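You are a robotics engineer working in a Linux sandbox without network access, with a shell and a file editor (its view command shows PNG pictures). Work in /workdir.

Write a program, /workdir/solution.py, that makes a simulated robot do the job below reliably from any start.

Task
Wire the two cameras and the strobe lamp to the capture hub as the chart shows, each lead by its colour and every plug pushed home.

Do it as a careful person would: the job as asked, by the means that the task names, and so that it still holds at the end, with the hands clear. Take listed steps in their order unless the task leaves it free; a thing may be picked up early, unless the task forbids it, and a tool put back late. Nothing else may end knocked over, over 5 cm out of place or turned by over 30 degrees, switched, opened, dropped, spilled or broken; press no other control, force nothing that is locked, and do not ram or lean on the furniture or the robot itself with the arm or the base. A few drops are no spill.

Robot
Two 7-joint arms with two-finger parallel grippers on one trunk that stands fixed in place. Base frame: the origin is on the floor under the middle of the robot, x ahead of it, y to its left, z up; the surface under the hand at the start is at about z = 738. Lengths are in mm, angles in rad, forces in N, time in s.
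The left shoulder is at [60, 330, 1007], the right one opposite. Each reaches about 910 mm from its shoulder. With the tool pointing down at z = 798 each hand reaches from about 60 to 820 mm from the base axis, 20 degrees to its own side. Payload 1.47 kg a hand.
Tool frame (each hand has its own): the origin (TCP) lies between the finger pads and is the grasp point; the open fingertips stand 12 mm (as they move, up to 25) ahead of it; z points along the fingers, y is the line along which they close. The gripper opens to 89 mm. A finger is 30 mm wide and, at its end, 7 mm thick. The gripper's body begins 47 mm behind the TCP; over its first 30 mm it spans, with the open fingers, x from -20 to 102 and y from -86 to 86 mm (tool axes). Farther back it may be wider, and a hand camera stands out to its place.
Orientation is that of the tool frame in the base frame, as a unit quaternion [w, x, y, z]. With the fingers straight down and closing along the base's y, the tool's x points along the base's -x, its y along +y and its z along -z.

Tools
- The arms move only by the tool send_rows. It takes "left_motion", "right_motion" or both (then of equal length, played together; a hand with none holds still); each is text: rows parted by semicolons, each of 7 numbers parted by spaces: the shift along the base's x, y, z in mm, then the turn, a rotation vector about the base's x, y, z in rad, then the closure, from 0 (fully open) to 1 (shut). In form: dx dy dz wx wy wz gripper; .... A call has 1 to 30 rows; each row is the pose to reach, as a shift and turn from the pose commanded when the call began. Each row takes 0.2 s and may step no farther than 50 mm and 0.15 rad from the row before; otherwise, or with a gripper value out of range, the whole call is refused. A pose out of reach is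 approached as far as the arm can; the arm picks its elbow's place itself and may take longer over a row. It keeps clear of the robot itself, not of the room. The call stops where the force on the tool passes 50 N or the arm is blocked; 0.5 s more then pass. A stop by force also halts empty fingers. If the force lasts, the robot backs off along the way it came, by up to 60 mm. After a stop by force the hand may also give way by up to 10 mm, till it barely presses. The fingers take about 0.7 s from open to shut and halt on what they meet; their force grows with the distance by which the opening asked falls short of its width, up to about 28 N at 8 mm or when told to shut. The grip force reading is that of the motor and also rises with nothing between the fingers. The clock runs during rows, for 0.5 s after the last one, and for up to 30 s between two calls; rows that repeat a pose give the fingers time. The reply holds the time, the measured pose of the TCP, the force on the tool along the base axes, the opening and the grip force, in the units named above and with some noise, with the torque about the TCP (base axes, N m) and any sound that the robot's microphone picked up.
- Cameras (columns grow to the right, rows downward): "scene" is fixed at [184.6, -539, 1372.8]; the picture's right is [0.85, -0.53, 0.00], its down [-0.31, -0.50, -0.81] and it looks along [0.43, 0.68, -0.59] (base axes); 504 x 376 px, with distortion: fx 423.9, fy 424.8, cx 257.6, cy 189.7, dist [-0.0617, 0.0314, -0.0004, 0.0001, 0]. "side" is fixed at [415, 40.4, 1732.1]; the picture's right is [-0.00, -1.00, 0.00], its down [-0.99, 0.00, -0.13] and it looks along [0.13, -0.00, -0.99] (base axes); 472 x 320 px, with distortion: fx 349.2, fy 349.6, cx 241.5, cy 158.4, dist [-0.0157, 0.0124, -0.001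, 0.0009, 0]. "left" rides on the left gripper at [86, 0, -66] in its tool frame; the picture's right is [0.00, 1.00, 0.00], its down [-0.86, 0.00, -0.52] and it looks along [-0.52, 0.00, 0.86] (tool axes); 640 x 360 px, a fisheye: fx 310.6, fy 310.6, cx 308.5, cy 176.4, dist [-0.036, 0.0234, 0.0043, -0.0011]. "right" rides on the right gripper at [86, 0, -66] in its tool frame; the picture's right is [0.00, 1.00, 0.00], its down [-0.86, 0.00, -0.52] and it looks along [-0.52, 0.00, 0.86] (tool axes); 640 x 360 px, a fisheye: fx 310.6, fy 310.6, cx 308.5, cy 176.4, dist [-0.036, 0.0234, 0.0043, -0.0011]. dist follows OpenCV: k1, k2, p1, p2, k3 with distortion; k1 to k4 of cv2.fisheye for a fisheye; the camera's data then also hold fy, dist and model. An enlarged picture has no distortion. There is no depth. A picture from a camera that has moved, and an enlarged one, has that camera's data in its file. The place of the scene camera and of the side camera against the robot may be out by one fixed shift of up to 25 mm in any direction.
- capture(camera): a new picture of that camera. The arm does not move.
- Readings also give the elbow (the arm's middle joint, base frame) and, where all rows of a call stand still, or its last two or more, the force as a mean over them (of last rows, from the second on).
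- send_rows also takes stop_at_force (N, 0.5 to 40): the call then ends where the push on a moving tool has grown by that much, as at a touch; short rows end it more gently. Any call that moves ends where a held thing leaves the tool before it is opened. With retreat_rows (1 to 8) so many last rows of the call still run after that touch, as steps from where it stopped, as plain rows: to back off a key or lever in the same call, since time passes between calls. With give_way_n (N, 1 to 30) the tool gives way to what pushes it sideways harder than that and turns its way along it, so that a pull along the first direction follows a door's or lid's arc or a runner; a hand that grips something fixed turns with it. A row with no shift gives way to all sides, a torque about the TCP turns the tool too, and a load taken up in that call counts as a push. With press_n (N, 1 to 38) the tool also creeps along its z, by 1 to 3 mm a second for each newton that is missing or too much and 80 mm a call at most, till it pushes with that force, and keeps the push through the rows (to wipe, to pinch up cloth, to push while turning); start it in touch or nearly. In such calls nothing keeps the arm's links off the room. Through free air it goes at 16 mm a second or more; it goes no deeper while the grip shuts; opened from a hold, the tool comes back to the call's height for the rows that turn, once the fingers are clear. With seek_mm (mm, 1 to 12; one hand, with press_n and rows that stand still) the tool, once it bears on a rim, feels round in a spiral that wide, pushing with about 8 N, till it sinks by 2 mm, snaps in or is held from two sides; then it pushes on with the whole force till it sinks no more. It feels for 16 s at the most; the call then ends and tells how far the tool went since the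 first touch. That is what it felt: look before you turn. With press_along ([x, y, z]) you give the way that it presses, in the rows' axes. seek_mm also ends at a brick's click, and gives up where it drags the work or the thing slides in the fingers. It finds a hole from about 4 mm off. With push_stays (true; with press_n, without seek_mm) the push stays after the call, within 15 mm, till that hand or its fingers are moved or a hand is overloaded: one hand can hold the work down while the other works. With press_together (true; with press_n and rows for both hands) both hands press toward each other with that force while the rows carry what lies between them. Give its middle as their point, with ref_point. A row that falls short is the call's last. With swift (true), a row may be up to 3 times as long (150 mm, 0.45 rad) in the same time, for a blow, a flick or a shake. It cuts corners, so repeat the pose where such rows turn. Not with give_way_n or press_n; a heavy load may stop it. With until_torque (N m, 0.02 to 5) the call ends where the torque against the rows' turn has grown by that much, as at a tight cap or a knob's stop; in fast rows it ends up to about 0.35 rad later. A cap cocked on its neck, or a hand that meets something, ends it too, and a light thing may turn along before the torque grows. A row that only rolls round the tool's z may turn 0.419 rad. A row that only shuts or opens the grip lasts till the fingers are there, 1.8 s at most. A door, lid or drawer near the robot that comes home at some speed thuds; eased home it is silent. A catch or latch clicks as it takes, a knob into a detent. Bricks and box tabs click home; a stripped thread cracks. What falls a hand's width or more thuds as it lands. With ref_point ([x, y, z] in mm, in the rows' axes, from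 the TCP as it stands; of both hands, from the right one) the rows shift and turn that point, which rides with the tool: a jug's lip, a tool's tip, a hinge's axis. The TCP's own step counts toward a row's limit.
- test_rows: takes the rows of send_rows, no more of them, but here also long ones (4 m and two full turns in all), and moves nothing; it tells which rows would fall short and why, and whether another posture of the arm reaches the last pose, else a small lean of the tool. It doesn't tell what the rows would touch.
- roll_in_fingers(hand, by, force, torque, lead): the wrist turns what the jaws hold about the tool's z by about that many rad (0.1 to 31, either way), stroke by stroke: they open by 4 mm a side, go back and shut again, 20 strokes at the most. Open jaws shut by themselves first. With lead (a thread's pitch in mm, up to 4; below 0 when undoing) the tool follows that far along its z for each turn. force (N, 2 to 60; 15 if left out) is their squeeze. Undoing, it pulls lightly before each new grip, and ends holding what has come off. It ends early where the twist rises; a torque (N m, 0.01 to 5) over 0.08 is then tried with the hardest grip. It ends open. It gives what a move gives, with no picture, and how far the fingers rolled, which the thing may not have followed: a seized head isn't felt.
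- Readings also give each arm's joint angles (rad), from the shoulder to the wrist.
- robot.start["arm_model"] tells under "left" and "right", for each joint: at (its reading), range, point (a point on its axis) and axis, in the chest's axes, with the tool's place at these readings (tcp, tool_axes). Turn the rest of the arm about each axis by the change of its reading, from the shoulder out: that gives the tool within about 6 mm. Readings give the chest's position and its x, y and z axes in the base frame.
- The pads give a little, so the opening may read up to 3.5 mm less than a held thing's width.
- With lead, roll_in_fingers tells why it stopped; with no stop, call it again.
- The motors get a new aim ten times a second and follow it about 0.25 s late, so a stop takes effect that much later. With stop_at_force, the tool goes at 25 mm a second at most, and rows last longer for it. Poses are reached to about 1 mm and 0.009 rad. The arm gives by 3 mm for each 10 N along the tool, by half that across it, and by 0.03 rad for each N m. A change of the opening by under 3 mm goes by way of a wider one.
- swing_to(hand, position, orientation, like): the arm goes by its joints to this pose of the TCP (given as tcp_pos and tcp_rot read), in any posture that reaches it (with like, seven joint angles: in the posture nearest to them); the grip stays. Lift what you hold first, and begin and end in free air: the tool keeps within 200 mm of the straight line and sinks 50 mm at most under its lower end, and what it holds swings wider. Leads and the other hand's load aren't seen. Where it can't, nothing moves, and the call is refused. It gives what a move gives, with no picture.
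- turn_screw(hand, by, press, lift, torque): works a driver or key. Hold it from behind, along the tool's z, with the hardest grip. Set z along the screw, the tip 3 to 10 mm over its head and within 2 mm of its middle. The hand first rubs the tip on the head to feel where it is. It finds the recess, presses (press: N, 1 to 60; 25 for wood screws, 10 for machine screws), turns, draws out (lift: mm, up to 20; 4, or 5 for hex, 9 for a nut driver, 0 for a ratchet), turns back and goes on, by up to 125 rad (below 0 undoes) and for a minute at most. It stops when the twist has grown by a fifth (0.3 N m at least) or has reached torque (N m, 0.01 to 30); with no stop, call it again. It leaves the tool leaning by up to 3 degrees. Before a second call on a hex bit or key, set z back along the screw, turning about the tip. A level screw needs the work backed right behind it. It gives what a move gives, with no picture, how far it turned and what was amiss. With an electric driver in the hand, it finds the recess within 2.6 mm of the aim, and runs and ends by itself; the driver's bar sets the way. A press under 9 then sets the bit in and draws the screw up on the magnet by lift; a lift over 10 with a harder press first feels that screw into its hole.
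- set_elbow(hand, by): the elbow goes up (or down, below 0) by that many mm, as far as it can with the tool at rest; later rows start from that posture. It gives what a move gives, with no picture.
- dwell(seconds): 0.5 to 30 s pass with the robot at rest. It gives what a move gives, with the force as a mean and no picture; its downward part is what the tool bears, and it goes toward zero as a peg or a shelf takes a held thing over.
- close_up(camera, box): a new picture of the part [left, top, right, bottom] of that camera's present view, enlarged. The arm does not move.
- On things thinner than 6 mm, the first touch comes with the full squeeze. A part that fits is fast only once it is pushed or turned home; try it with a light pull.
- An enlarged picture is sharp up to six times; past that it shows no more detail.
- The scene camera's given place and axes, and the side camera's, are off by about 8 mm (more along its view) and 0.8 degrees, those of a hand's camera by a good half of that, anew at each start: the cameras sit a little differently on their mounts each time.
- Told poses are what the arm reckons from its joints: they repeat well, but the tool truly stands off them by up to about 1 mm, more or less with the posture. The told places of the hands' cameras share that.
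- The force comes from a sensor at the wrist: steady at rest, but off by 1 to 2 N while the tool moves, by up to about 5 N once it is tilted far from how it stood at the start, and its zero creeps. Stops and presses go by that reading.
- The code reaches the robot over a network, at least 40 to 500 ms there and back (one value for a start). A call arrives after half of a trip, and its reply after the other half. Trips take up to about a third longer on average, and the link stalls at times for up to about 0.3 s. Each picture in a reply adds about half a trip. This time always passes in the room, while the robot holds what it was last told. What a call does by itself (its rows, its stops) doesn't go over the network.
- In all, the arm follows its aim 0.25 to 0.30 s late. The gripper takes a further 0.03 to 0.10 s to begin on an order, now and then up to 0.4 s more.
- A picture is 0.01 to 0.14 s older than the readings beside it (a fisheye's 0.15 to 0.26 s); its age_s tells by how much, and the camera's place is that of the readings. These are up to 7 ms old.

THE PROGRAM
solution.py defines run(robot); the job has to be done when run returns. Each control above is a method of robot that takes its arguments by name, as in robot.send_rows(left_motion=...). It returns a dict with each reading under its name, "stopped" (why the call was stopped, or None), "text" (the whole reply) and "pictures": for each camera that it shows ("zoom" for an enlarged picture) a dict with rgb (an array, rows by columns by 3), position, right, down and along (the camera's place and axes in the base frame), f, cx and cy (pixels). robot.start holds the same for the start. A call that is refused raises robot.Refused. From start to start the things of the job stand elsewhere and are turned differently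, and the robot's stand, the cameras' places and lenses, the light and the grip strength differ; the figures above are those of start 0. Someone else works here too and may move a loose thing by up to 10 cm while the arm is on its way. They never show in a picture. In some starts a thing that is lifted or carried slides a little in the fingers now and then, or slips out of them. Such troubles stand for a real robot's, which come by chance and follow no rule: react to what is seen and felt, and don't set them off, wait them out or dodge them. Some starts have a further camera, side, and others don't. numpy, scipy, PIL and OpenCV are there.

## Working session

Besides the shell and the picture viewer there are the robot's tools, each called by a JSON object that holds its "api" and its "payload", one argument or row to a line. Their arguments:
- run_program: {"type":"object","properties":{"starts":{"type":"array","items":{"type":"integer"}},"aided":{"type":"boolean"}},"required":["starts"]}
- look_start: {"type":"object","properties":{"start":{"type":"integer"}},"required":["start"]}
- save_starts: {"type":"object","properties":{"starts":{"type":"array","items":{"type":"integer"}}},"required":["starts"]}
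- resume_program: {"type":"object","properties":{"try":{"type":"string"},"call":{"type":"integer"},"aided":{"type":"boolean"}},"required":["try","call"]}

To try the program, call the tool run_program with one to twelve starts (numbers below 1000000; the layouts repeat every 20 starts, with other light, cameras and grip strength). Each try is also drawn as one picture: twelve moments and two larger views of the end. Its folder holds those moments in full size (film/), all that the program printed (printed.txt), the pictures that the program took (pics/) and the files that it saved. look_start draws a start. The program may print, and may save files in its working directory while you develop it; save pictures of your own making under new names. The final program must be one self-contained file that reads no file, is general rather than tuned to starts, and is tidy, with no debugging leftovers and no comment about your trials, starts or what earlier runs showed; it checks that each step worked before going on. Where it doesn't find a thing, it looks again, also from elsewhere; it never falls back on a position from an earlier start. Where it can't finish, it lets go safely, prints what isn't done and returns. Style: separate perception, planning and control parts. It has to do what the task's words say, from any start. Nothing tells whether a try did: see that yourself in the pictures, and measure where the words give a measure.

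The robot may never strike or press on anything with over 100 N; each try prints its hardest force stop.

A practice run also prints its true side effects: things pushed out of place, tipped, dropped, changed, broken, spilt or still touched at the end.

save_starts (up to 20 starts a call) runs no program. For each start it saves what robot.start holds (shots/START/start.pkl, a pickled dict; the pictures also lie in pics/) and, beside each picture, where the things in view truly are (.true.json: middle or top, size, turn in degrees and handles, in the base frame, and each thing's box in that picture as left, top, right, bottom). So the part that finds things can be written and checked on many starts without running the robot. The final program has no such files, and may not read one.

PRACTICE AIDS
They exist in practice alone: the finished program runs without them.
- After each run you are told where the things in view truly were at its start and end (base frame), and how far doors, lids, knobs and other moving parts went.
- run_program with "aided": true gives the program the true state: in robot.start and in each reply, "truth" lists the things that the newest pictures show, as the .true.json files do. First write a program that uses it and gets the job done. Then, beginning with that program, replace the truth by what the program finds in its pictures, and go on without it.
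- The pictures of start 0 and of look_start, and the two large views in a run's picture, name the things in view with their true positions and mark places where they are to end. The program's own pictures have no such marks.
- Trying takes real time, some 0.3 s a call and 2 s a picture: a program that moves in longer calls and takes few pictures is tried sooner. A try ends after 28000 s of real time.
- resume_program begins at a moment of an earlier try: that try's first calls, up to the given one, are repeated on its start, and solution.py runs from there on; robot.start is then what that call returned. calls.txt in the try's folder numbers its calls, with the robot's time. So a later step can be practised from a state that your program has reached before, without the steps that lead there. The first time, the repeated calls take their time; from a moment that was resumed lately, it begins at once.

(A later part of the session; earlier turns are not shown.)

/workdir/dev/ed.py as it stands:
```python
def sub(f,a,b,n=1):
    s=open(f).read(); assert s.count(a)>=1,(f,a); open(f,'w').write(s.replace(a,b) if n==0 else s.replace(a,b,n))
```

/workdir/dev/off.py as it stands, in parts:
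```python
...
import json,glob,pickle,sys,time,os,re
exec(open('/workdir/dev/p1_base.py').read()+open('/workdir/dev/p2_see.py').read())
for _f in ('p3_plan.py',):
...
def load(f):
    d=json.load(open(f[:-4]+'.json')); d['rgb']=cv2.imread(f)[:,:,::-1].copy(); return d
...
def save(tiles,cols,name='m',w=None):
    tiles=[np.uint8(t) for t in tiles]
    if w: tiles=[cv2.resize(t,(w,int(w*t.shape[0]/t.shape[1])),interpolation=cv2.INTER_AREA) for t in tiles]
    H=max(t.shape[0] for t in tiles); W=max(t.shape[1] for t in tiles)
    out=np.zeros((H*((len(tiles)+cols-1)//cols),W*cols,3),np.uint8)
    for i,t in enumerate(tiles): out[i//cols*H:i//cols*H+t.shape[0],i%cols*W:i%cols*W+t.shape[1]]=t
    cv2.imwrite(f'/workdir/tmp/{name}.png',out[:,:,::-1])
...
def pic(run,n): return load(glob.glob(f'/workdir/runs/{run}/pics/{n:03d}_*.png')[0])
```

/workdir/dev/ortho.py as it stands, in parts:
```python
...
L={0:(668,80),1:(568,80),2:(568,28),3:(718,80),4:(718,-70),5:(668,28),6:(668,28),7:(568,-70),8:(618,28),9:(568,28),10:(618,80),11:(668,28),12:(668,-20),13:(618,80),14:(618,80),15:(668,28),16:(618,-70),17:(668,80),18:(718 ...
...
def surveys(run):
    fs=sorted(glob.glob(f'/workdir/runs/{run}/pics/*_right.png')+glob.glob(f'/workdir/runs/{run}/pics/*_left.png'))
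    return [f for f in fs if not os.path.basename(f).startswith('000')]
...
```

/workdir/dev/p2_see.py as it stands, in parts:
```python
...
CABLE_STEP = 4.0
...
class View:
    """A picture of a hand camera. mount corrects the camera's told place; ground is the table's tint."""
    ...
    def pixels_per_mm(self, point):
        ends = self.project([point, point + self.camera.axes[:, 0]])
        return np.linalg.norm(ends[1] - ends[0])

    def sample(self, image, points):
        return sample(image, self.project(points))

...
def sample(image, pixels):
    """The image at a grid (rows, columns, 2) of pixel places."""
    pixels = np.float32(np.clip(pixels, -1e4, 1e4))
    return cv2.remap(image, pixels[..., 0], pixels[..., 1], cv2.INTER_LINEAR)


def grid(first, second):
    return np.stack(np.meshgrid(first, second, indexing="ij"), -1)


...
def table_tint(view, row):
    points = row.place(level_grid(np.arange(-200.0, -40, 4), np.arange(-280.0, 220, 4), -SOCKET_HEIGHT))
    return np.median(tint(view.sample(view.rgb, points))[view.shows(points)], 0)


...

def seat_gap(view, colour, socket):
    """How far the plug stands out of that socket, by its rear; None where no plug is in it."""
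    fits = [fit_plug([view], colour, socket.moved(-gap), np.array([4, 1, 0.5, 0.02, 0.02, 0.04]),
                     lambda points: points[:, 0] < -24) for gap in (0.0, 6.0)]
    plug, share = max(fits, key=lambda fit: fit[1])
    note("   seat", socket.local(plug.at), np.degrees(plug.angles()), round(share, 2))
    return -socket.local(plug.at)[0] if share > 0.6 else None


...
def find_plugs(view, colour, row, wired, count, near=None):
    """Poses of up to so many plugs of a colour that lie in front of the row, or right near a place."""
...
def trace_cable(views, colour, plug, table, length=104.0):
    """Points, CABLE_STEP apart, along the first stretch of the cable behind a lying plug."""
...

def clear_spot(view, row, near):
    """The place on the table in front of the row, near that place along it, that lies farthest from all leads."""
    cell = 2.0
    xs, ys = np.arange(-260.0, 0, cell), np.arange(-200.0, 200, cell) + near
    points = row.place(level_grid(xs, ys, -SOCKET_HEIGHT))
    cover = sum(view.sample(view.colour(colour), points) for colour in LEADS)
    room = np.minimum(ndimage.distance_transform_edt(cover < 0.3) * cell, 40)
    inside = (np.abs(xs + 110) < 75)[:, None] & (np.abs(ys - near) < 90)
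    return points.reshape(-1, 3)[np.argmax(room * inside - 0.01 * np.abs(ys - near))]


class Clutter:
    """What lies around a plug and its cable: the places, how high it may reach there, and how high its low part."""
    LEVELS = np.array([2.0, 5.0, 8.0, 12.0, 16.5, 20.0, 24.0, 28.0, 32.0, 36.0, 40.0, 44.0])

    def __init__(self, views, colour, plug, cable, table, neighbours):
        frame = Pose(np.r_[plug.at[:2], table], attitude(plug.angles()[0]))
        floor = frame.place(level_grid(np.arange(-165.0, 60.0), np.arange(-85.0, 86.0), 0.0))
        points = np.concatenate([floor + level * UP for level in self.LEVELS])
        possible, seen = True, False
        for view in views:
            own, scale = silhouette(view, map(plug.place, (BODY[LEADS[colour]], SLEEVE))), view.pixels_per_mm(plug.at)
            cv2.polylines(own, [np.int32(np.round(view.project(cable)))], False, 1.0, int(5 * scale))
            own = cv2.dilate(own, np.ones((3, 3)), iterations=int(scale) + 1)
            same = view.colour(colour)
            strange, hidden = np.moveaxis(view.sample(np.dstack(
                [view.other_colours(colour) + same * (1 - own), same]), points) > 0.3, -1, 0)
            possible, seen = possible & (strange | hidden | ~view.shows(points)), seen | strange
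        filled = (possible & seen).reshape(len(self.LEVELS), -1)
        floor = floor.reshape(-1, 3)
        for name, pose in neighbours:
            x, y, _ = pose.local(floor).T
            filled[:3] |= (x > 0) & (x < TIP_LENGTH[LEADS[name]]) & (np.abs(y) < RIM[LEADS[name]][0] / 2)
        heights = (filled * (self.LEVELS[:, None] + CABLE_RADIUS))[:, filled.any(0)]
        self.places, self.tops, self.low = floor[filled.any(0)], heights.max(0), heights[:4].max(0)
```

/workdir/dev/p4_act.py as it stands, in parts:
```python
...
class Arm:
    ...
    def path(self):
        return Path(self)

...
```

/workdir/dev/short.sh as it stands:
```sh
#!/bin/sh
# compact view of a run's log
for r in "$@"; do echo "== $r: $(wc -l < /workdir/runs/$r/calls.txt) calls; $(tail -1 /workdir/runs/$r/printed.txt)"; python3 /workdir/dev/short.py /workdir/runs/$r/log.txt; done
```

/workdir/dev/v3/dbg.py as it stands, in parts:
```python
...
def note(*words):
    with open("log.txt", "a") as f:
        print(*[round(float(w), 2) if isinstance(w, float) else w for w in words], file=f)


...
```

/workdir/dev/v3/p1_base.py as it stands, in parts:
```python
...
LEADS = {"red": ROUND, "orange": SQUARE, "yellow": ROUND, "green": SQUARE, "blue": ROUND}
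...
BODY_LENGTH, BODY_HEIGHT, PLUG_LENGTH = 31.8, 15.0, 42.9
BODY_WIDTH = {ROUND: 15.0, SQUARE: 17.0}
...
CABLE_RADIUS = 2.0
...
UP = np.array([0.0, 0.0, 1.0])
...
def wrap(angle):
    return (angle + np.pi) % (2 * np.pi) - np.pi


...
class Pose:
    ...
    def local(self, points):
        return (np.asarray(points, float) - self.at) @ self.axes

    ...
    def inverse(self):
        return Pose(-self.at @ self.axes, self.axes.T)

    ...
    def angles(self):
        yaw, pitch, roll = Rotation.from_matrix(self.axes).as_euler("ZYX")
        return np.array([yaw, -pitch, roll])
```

View /workdir/tmp/m.png

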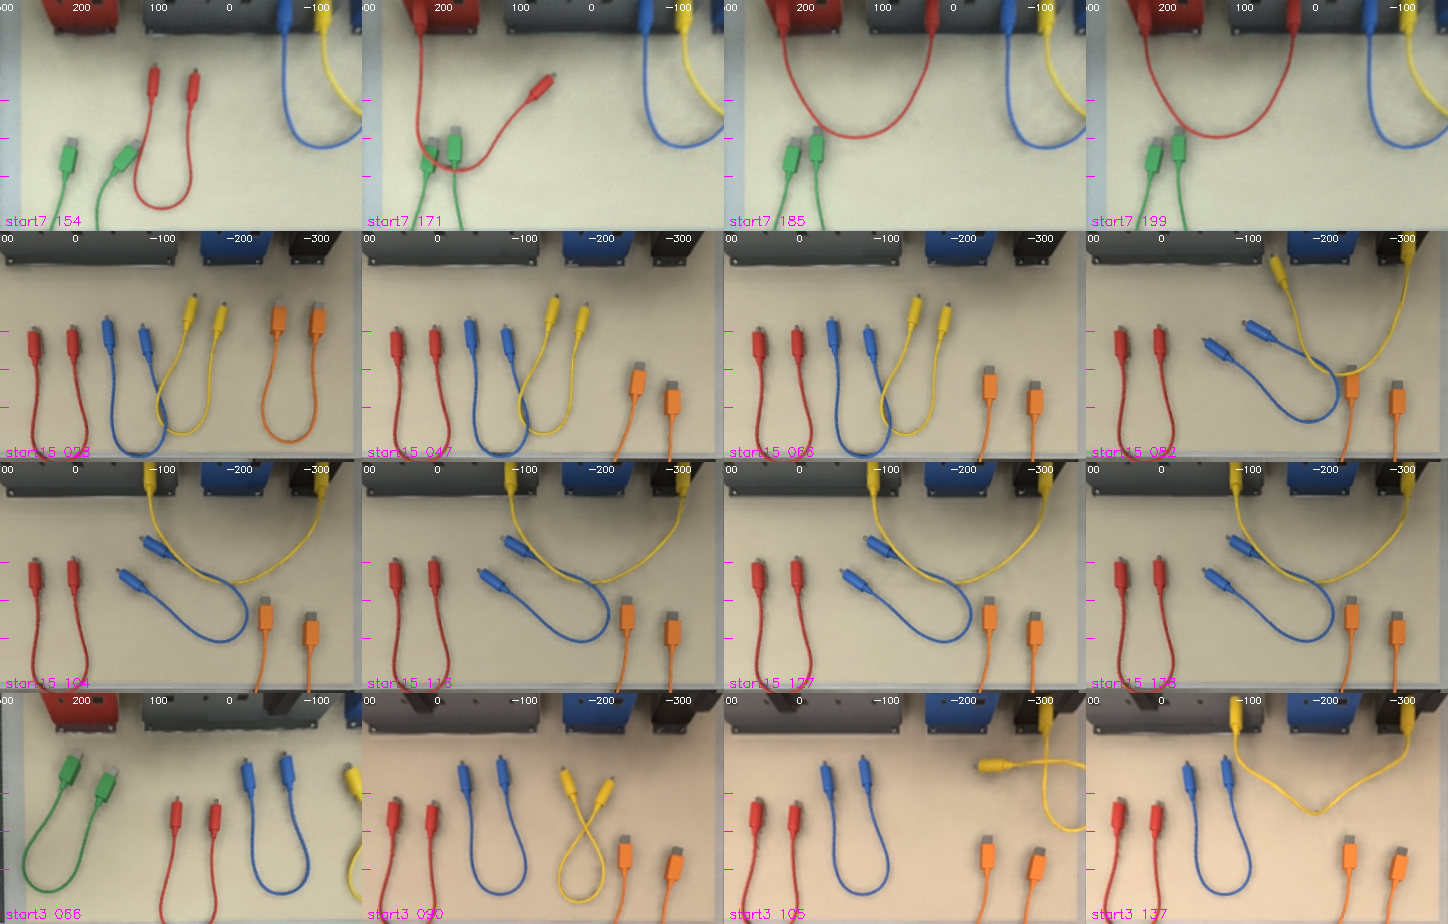

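```bash
cd /workdir/dev; cat > s8.py <<'E'
from off import *
from ortho import surveys,L
T=[]
for run,n,colour in (('017_start0',None,'blue'),('017_start3',None,'yellow'),('017_start12',None,'red')):
    face,hub=L[int(run.split('start')[1])]
    row=Pose(np.array([face,hub,778.]),np.eye(3))
    fs=surveys(run)
    last=None
    for f in fs:
        v=View(load(f)); v.ground=table_tint(v,row)
        ps=find_plugs(v,colour,row,[],2)
        if len(ps)==2 and abs(wrap(ps[0].angles()[0]-ps[1].angles()[0]))>0.6 and all(p.at[0]<face-40 for p in ps) and abs(v.told.at[1]-ps[0].at[1])<170: last=f
        elif last: break
    k=int(os.path.basename(last)[:3]); print(run,last)
    z=[f for f in sorted(glob.glob(f'/workdir/runs/{run}/pics/*zoom.png')) if int(os.path.basename(f)[:3])>k][0]
    print(z); T.append(load(z)['rgb'])
save(T,3,w=500)
E
python3 s8.py
```

```text
017_start0 /workdir/runs/017_start0/pics/122_right.png
/workdir/runs/017_start0/pics/124_zoom.png
017_start3 /workdir/runs/017_start3/pics/053_right.png
/workdir/runs/017_start3/pics/057_zoom.png
017_start12 /workdir/runs/017_start12/pics/154_left.png
/workdir/runs/017_start12/pics/157_zoom.png
```

View /workdir/tmp/m.png

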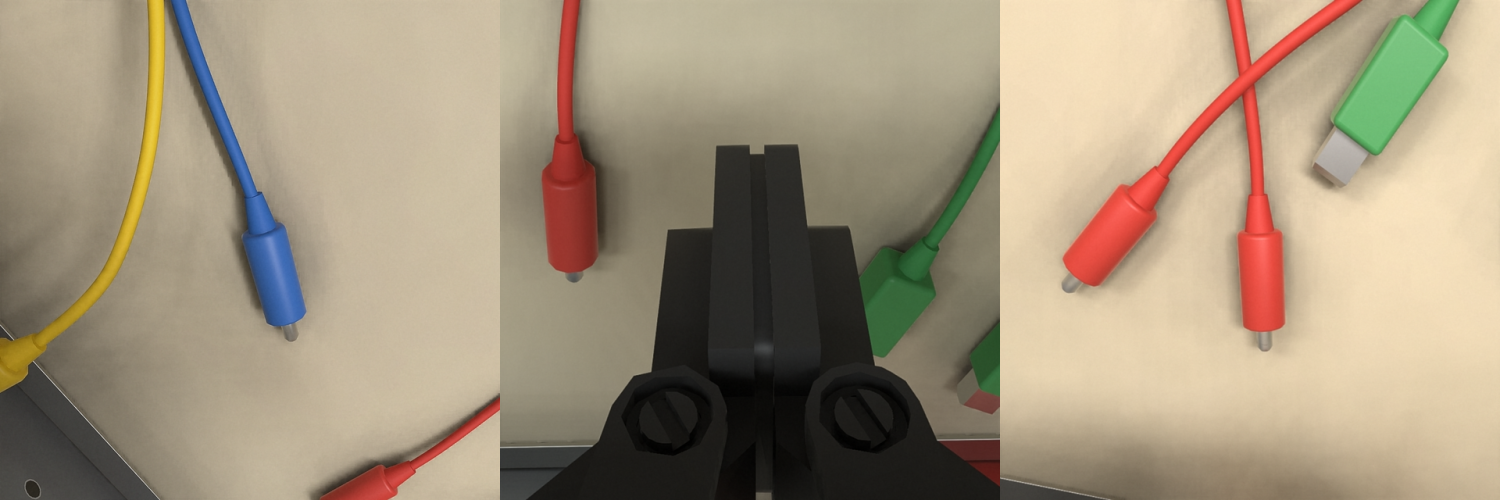

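```bash
cd /workdir/dev; sh short.sh 017_start1 017_start2 017_start5 017_start6 017_start19 | sed 's/ s1.0 P21 c0//g; s/ s0.9[0-9] P21 c0//g'; python3 - <<'E'
import glob,re,numpy as np
H=[];G=[];S=[]
for f in sorted(glob.glob('/workdir/runs/017*/log.txt')):
    for l in open(f):
        n=[float(x) for x in re.findall(r'-?\d+\.?\d*',l)]
        if l.startswith(' held'):
            if 'None' in l: print(f,l)
            else: H.append([n[3]-n[0],n[4]-n[1],n[5]-n[2],n[6],n[10],n[11]])
        if l.startswith(' guarded'): G.append(n[:3])
        if l.startswith('   seat'): S.append(n)
np.set_printoptions(suppress=True,precision=2)
for A in (H,G,S):
    A=np.array(A); print(len(A)); print(np.percentile(A,[0,2,50,98,100],axis=0))
E
```

```text
== 017_start1: 270 calls; all ten plugs are home
hDAB | hDAB r(-105,-244,8°) drag | bcDA r(-99,-296,8°) drag | sFL r(-75,-170,-4°) ok | hFL r(-72,-115,47°) MISS9.6 ok | bcSY r(-50,-46,-9°) ok | hSYB r(-48,-2,42°) ok | rcDA | hDAA l(-65,172,2°) drag | rcDA l(-86,218,-19°) drag | rcSY l(-103,72,-4°) ok | hSYA l(-118,43,-64°) ok | hDAA + l(-137,143,-6°) s0.9 C c94 drag | hDAA + l(-166,147,-6°) s0.98 P29 c16 ok | rcDA l(-148,236,71°) ok | hDAB + r(-106,-197,-2°) s0.85 C c98 drag | hDAB + r(-152,-200,-3°) s0.79 P21 c0 ok | bcDA r(-176,-212,-91°) ok
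== 017_start2: 252 calls; all ten plugs are home
hDAB | hDAB r(-85,-223,32°) drag | bcDA r(-136,-278,11°) drag | sFL r(-71,-150,-8°) ok | hFL r(-72,-108,52°) ok | bcSY r(-92,-37,2°) ok | hSYB r(-94,16,59°) ok | rcDA | rcDA l(-105,211,16°) drag | hDAA l(-116,162,9°) drag | rcSY + l(-130,83,1°) ok | hSYA l(-101,48,-58°) ok | hDAA + l(-122,135,-2°) s0.94 C c98 drag | hDAA l(-167,140,-0°) ok | rcDA l(-151,236,73°) ok | hDAB r(-152,-252,0°) ok | bcDA + r(-158,-211,-84°) s0.96 P21 c17 ok
== 017_start5: 261 calls; all ten plugs are home
hDAB | bcDA r(-106,-307,-18°) drag | hDAB + r(-93,-257,-22°) s0.89 P21 c0 drag | sFL r(-55,-181,-2°) ok | hFL r(-54,-127,45°) ok | bcSY r(-44,-63,2°) s0.93 P21 c13 ok | hSYB r(-40,2,31°) ok | rcDA | rcDA l(-87,205,14°) drag | hDAA l(-77,155,13°) drag | rcSY l(-84,88,48°) ok | hSYA + l(-121,-78,-80°) s0.91 C c114 drag | hSYA l(-126,-2,-81°) ok | hDAA l(-191,175,15°) ok | rcDA l(-157,238,73°) ok | hDAB + r(-112,-204,0°) s0.99 C c98 drag | hDAB r(-157,-207,-2°) s1.0 P21 c12 ok | bcDA r(-168,-214,-87°) s1.0 P21 c4 ok
== 017_start6: 236 calls; all ten plugs are home
hDAB | bcDA r(-84,-275,-7°) drag | hDAB r(-80,-223,-7°) drag | sFL r(-86,-182,-8°) ok | hFL r(-80,-123,47°) ok | bcSY r(-65,-55,22°) ok | hSYB r(-83,-5,51°) ok | rcDA | rcDA l(-71,240,18°) drag | hDAA l(-58,190,12°) drag | rcSY l(-78,88,-13°) ok | hSYA l(-91,46,-55°) s0.97 P21 c4 ok | hDAA + l(-136,157,-16°) s0.94 P29sw c49 ok | rcDA l(-123,255,63°) ok | hDAB r(-141,-248,-8°) ok | bcDA + r(-160,-211,-83°) s1.0 P21 c13 ok
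== 017_start19: 261 calls; all ten plugs are home
hDAB | bcDA + r(-108,-298,-21°) s0.83 P21 c0 drag | hDAB r(-92,-250,-17°) drag | sFL + r(-60,-193,5°) s0.79 P29 c16 ok | hFL + r(-63,-123,44°) s0.69 P21 c0 ok | bcSY r(-49,-39,15°) ok | hSYB r(-65,12,50°) ok | rcDA | hDAA l(-40,182,-1°) drag | rcDA l(-152,218,-3°) drag | rcSY l(-41,108,-5°) ok | hSYA l(-54,70,-49°) ok | hDAA l(-175,151,-2°) ok | rcDA l(-146,238,70°) ok | hDAB + r(-107,-200,-1°) s0.92 C c98 drag | hDAB r(-152,-202,-2°) ok | bcDA r(-171,-208,-85°) ok
121
[[-1.9  -2.   -2.9  -1.1  -1.2  -1.4 ]
 [-1.3  -0.9  -1.46 -0.76 -0.6  -0.56]
 [ 0.1  -0.2   0.1  -0.1   0.2   0.2 ]
 [ 1.82  0.6   1.42  0.4   1.56  0.96]
 [ 9.3   0.8   3.1   0.5   2.1   1.1 ]]
121
[[ 0.6  -0.6  -0.8 ]
 [ 1.7  -0.46 -0.7 ]
 [ 3.4   0.   -0.1 ]
 [ 4.36  0.7   0.7 ]
 [ 9.6   1.4   1.1 ]]
149
[[-2.7  -2.4  -1.2  -4.5  -1.4  -2.1   0.94]
 [-0.91 -2.3  -1.1  -1.8  -1.4  -0.6   0.98]
 [ 0.6   0.   -0.3  -0.1  -0.1  -0.1   1.  ]
 [ 2.01  1.8   0.3   1.11  1.2   0.5   1.  ]
 [ 2.8   2.4   0.6   5.2   1.4   0.6   1.  ]]
```

```bash
cd /workdir/runs; grep -B6 -A6 "guarded \[ *9.6" 017_start1/log.txt | cut -c1-170; grep -B3 -A14 "\[ 30\.\|\[30\." 017_start3/log.txt | cut -c1-170 | head -30; grep -h "^rig" 017*/log.txt
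```

```text
 study right [ -71.6 -115.4    7.2] [47.1  0.6 -1.9] 1.0 skew 0.0 back 21.0 p 0.00 open 27 lev 2.0 land None 0.0
 down [ 0.   0.4 -0.2] [-0.3 -0.4  0.1]
 closed 14.9 [-0.9 -0.4  0.1]
 carried 0.0 True 14.9 [-0.4 -0.6 -0.4] [-0.2  0.8  1.   1.8 -0.8  1.  -2. ]
 held [ 21.    0.  -18.4] [ 19.9  -0.4 -17.3] [ 0.3 -0.7  0.2] socket [ 0.   1.2 -0.1]
   halt stopped in row 6 (right hand): the force on the tool changed by as muc [-10.7  -0.4   0.6  -0.   -0.    0. ] [-0.5 -1.6  1.6] []
 guarded [ 9.6  0.4 -0.6] [-0.5 -1.6  1.6] False
 held [ 19.9  -0.3 -17.3] [ 19.9  -0.5 -16.8] [ 0.  -0.7  0.3] socket [-0.   0.8  0. ]
   halt stopped in row 10 (right hand): the force on the tool changed by as mu [-5.1 -0.1  0.9 -0.   0.   0. ] [-2.3 -1.1  2. ] []
 guarded [ 4.2  0.1 -0.7] [-2.3 -1.1  2. ] False
 pushed 0.24 [-17.6  -8.3   9. ] True
blue camera SYNC [(array([-40.,   2.]), -7), (array([-48., -48.]), -7)]
 study right [-49.7 -46.    7.2] [-8.9  0.6 -4. ] 1.0 skew 0.0 back 21.0 p 0.00 open 27 lev 2.0 land None 0.0
 down [-0.   0.2 -0.2] [ 0.2  0.  -0.1]
 closed 14.8 [ 0.3 -0.1 -0.2]
 carried 0.0 True 14.8 [ 0.3 -0.3 -0.2] [-0.1  1.3  1.1  1.1 -1.1  1.3 -2.2]
 held [ 21.2   0.  -20.3] [ 30.5   0.  -21.7] [ -0.9 -18.9  -0.7] socket [0.  0.4 0.5]
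 guarded [ 0.6 -0.1  1.1] [-3.2 -1.  -0.6] False
 pushed -2.53 [-11.9  -5.2   1.5] False
   seat [-2.7 -0.5  0. ] [ 1.1 -0.6 -0.4] 1.0
inspect hub FLASH 2.66
 pushed -1.61 [-17.2  -5.3   5.3] True
   seat [0.5 0.4 0.6] [ 0.5 -0.6 -2.1] 1.0
inspect hub FLASH -0.5
blue camera SYNC [(array([-62., -20.]), 7), (array([-53., -70.]), 7)]
 study right [-54.3 -68.2   6.5] [ 8.6 -0.1  0.4] 1.0 skew 0.0 back 29.0 p 0.00 open 22 lev 2.0 land None 72.2
 study right [-53.7 -69.1   8.2] [ 8.4 -0.8 -0.8] 0.71 skew 0.0 back 29.0 p 0.00 open 22 lev 2.0 land None 70.4
 down [-0.4  0.4  0.1] [0.  0.  0.3]
 closed 14.8 [0.3 0.1 0.1]
 carried 0.0 True 14.8 [ 0.3 -0.3 -0.2] [-0.3  1.2  1.2  1.3 -1.1  1.3 -2.3]
 held [ 29.    0.  -18.4] [ 30.7  -0.2 -18.2] [ 0.1  0.2 -0.5] socket [0.  0.5 1.1]
 guarded [ 2.4 -0.2  0.3] [-10.1  -3.9   3.3] False
 pushed -2.2 [-15.3  -4.8   4.3] True
hub SYNC B [(array([-61., -15.]), 45)]
 study right [-60.2 -15.2   7.4] [42.8  0.8 -0.8] 0.98 skew 0.0 back 21.0 p 0.15 open 27 lev 2.0 land None 0.0
 down [-0.  -0.1 -0.1] [ 0.5 -0.1  0. ]
 closed 14.8 [ 0.2 -0.1  0. ]
 carried 0.0 True 14.8 [ 0.5 -0.1  0. ] [ 0.   1.3  1.1  1.1 -1.2  1.3 -2.1]
 held [ 21.2   0.  -24. ] [ 21.3   0.1 -23.3] [-0.1 -8.3  0. ] socket [0.  0.6 0.7]
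 guarded [3.1 0.1 0.1] [-9.8 -3.5  2.2] False
 pushed -1.63 [-17.3  -7.4   4.5] True
red camera DATA [(array([-49., 209.]), -22), (array([-72., 161.]), -22)]
hub DATA A [(array([-49., 209.]), -22), (array([-72., 161.]), -22)]
rig right [2, 4, 3] [-0.7  2.1 -0.4] [-0.2  0.5 -0.3] [670.2  79.2 778.1] 0.26
rig left [3, 4, 2] [1.4 1.1 2.1] [0.  0.2 0.3] [668.7  79.8 777. ] -0.14
rig right [2, 4, 3] [-6.3  2.   3.6] [ 0.  -0.3 -0. ] [569.2  78.9 778. ] 0.12
rig left [3, 4, 2] [-3.2  1.9  4.5] [0.  0.1 0. ] [568.5  80.8 777.8] -0.14
rig right [2, 4, 3] [-0.8  4.4  2.7] [-0.2 -0.2 -0.1] [668.5 -20.5 777.7] 0.21
rig left [2, 4, 3] [7.7 2.9 1.2] [-0.1 -0.1  0.1] [668.4 -19.9 777.7] -0.13
rig right [2, 3, 3] [  5.3  -6.8 -11.9] [-0.5 -0.3 -0.1] [668.5  28.4 776.8] 0.35
rig left [2, 4, 2] [ 3.9 -4.9  2.3] [-0.1  0.  -0.1] [669.1  31.  777.7] 0.05
rig right [2, 2, 2] [ 2.5  0.9 -7.2] [-0.  -0.1  0.2] [718.8 -21.3 777.4] 0.02
rig left [2, 4, 3] [ 1.8  3.8 -7.8] [ 0.1  0.1 -0.1] [718.8 -19.9 777.7] -0.13
rig right [2, 2, 3] [ -1.7   1.2 -11.3] [-0.   0.2 -0.3] [619.  -69.3 777.7] 0.11
rig left [3, 4, 3] [-3.1  2.7 -6.8] [ 0.  -0.2  0.3] [618.3 -70.3 777.7] -0.08
rig right [2, 3, 3] [-2.3 -0.5  6.2] [-0.  -0.3 -0.2] [568.8  29.9 777.7] 0.19
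rig left [3, 4, 2] [ 1.2 -0.8 -1.4] [ 0.1 -0.1  0. ] [568.5  30.  777.7] -0.12
rig right [2, 2, 2] [ 0.8  3.7 -9.7] [ 0.2  0.1 -0.1] [718.3  78.1 777.8] -0.21
rig left [2, 4, 2] [-1.1  6.7 -3.5] [ 0.5 -0.1  0.8] [719.2  79.6 777.6] 0.02
rig right [2, 4, 3] [0.4 1.4 7.1] [-0.2 -0.1 -0.4] [667.5  31.1 777.2] 0.23
rig left [3, 4, 3] [-2.6  1.4  2.3] [-0.2  0.1 -0.1] [668.9  30.  777.6] -0.14
rig right [2, 4, 3] [2.3 2.7 1.7] [ 0.2  0.4 -0.7] [669.6  29.5 778.2] 0.01
rig left [3, 4, 2] [ 2.5 -3.8  6.1] [-0.2  0.1  0.5] [668.8  30.5 778.4] -0.12
rig right [2, 4, 3] [ 2.7 -3.2 -0.6] [ 0.1 -0.2  0. ] [568.3 -71.2 777.8] -0.03
rig left [3, 4, 2] [-2.5 -0.3  3.7] [0.  0.2 0.3] [568.8 -69.7 777.6] -0.22
rig right [2, 4, 3] [-1.1  4.9 -1.4] [ 0.1 -0.4 -0.3] [568.4  31.  778.1] 0.21
rig left [3, 4, 2] [-1.  -0.9  0.8] [0.1 0.  0.3] [568.7  30.5 777.2] -0.1
```

```bash
cd /workdir/dev; mkdir -p v3b; cp p?_*.py dbg.py v3b/; python3 - <<'E'
from ed import sub
# ---------------- perception
sub('p2_see.py','''def seat_gap(view, colour, socket):
    """How far the plug stands out of that socket, by its rear; None where no plug is in it."""
''','''def find_seated_plug(view, colour, socket):
    """The plug's pose in that socket's axes, by its rear; None where no plug is in it."""
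''')
sub('p2_see.py','''    return -socket.local(plug.at)[0] if share > 0.6 else None
''','''    return socket.inverse() * plug if share > 0.6 else None
''')
sub('p2_see.py','''def clear_spot(view, row, near):''','''def find_crossing(views, colour, plugs, table):
    """Where the cables behind a lead's two plugs cross: each one's place and way there. None where they do not."""
    cables = [trace_cable(views, colour, plug, table) for plug in plugs]
    gaps = np.linalg.norm(cables[0][:, None, :2] - cables[1][None, :, :2], axis=-1)
    strands = [(cable[index], np.gradient(cable, axis=0)[index] / CABLE_STEP)
               for cable, index in zip(cables, np.unravel_index(gaps.argmin(), gaps.shape))]
    return strands if gaps.min() < CABLE_STEP and abs(np.cross(strands[0][1], strands[1][1])[2]) > 0.3 else None


def upper_strand(view, colour, strands):
    """Which of two crossing strands lies on top: its shading runs through the crossing unbroken."""
    scale = view.pixels_per_mm(strands[0][0])
    inner = np.float32(ndimage.distance_transform_edt(view.colour(colour) > 0.5) > 0.5 * scale)
    light = cv2.GaussianBlur(np.log(view.rgb.sum(-1) + 30), (0, 0), 0.2 * scale)
    breaks = []
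    for place, way in strands:
        strip = place + grid(np.arange(-8, 8.1, 0.25), np.linspace(-1.2, 1.2, 7)) @ [way, np.cross(UP, way)]
        weights = view.sample(inner, strip)[1:]
        breaks.append(np.sum(weights * np.diff(view.sample(light, strip), axis=0) ** 2) / (weights.sum() + 1))
    note("   strands", np.array(breaks) * 1e5)
    return int(np.argmin(breaks))


def clear_spot(view, row, near):''')
sub('p2_see.py','''    """What lies around a plug and its cable: the places, how high it may reach there, and how high its low part."""
''','''    """What lies around a plug and its cable.

    At each of its places, tops is how high it may reach, low how high its low part, and solid whether it is a plug.
    """
''')
sub('p2_see.py','''        floor = floor.reshape(-1, 3)
        for name, pose in neighbours:
            x, y, _ = pose.local(floor).T
''','''        floor = floor.reshape(-1, 3)
        solid = np.zeros(len(floor), bool)
        for name, pose in neighbours:
            x, y, _ = pose.local(floor).T
            solid |= (x > -BODY_LENGTH - 2) & (x < 2) & (np.abs(y) < BODY_WIDTH[LEADS[name]] / 2 + 3)
''')
sub('p2_see.py','''        heights = (filled * (self.LEVELS[:, None] + CABLE_RADIUS))[:, filled.any(0)]
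        self.places, self.tops, self.low = floor[filled.any(0)], heights.max(0), heights[:4].max(0)
''','''        taken = filled.any(0)
        heights = filled[:, taken] * (self.LEVELS[:, None] + CABLE_RADIUS)
        self.places, self.solid, self.tops, self.low = floor[taken], solid[taken], heights.max(0), heights[:4].max(0)
''')
E
cat > s9.py <<'E'
from off import *
from ortho import surveys,L
import builtins
for run in sorted(glob.glob('/workdir/runs/017*')):
    run=os.path.basename(run)
    face,hub=L[int(run.split('start')[1])]
    row=Pose(np.array([face,hub,778.]),np.eye(3))
    out=[]
    for f in surveys(run)[1::2]:
        v=View(load(f)); v.ground=table_tint(v,row)
        for colour in (('red','green') if 'left' in f else ('orange','yellow','blue')):
            ps=find_plugs(v,colour,row,[],2)
            if len(ps)==2 and all(p.at[0]<face-25 for p in ps):
                c=find_crossing([v],colour,ps,740.)
                out.append(colour[0].upper()+os.path.basename(f)[:3] if c else colour[0])
    print(run,' '.join(out),flush=True)
E
time python3 s9.py
```

```text
017_start0 o y B025 o y B047 o y B082 o y b r g r g g o y
017_start1 o y b o y b o y b o Y105 r g r g g g o Y240 Y276
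017_start12 o y b o y b o y b o y R131 g R144 g g y
017_start15 o y b o y b o b o y b o y b r g r g r g g o y y
017_start18 o y b o y b o y b o y r g r g g o y
017_start19 o y b o y b o y b o y r g r g g o y
017_start2 o y b o y b o y b o y r g r g g g o y
017_start3 o Y031 b o Y053 b o Y090 b o y b r g r g g y
017_start5 o y b o y b o y b o y r g r g g g o y y
017_start6 o y b o y b o y b o y r g r g g y
017_start7 o y b o y b o y b o y r g r g g g g o Y261
017_start9 o y b o y b o y b o Y102 r g r g g g g o Y267
real	6m56.110s
user	6m36.675s
sys	0m13.428s
```

```bash
cd /workdir/dev; cat > s10.py <<'E'
from off import *
row=Pose(np.array([668.4,-19.9,777.7]),np.eye(3))
mount=np.r_[7.7,2.9,1.2,np.radians([-0.1,-0.1,0.1])]
s=View(pic('017_start12',154),mount); g=table_tint(s,row); s.ground=g
z=View(pic('017_start12',157),mount,g)
ps=sorted(find_plugs(s,'red',row,[],2),key=lambda p:-p.at[1])
for views in ([z],[s,z]):
    c=find_crossing(views,'red',ps,739.7); print(c); print(upper_strand(z,'red',c))
E
python3 s10.py
```

```text
[(array([483.52,  79.5 , 741.7 ]), array([-0.92, -0.39,  0.  ])), (array([484.93,  81.04, 741.7 ]), array([-0.79,  0.62,  0.  ]))]
   strands [50.2   0.65]
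1
[(array([487.35,  80.69, 741.7 ]), array([-0.94, -0.35,  0.  ])), (array([488.49,  79.17, 741.7 ]), array([-0.79,  0.62,  0.  ]))]
   strands [50.01  1.31]
1
```

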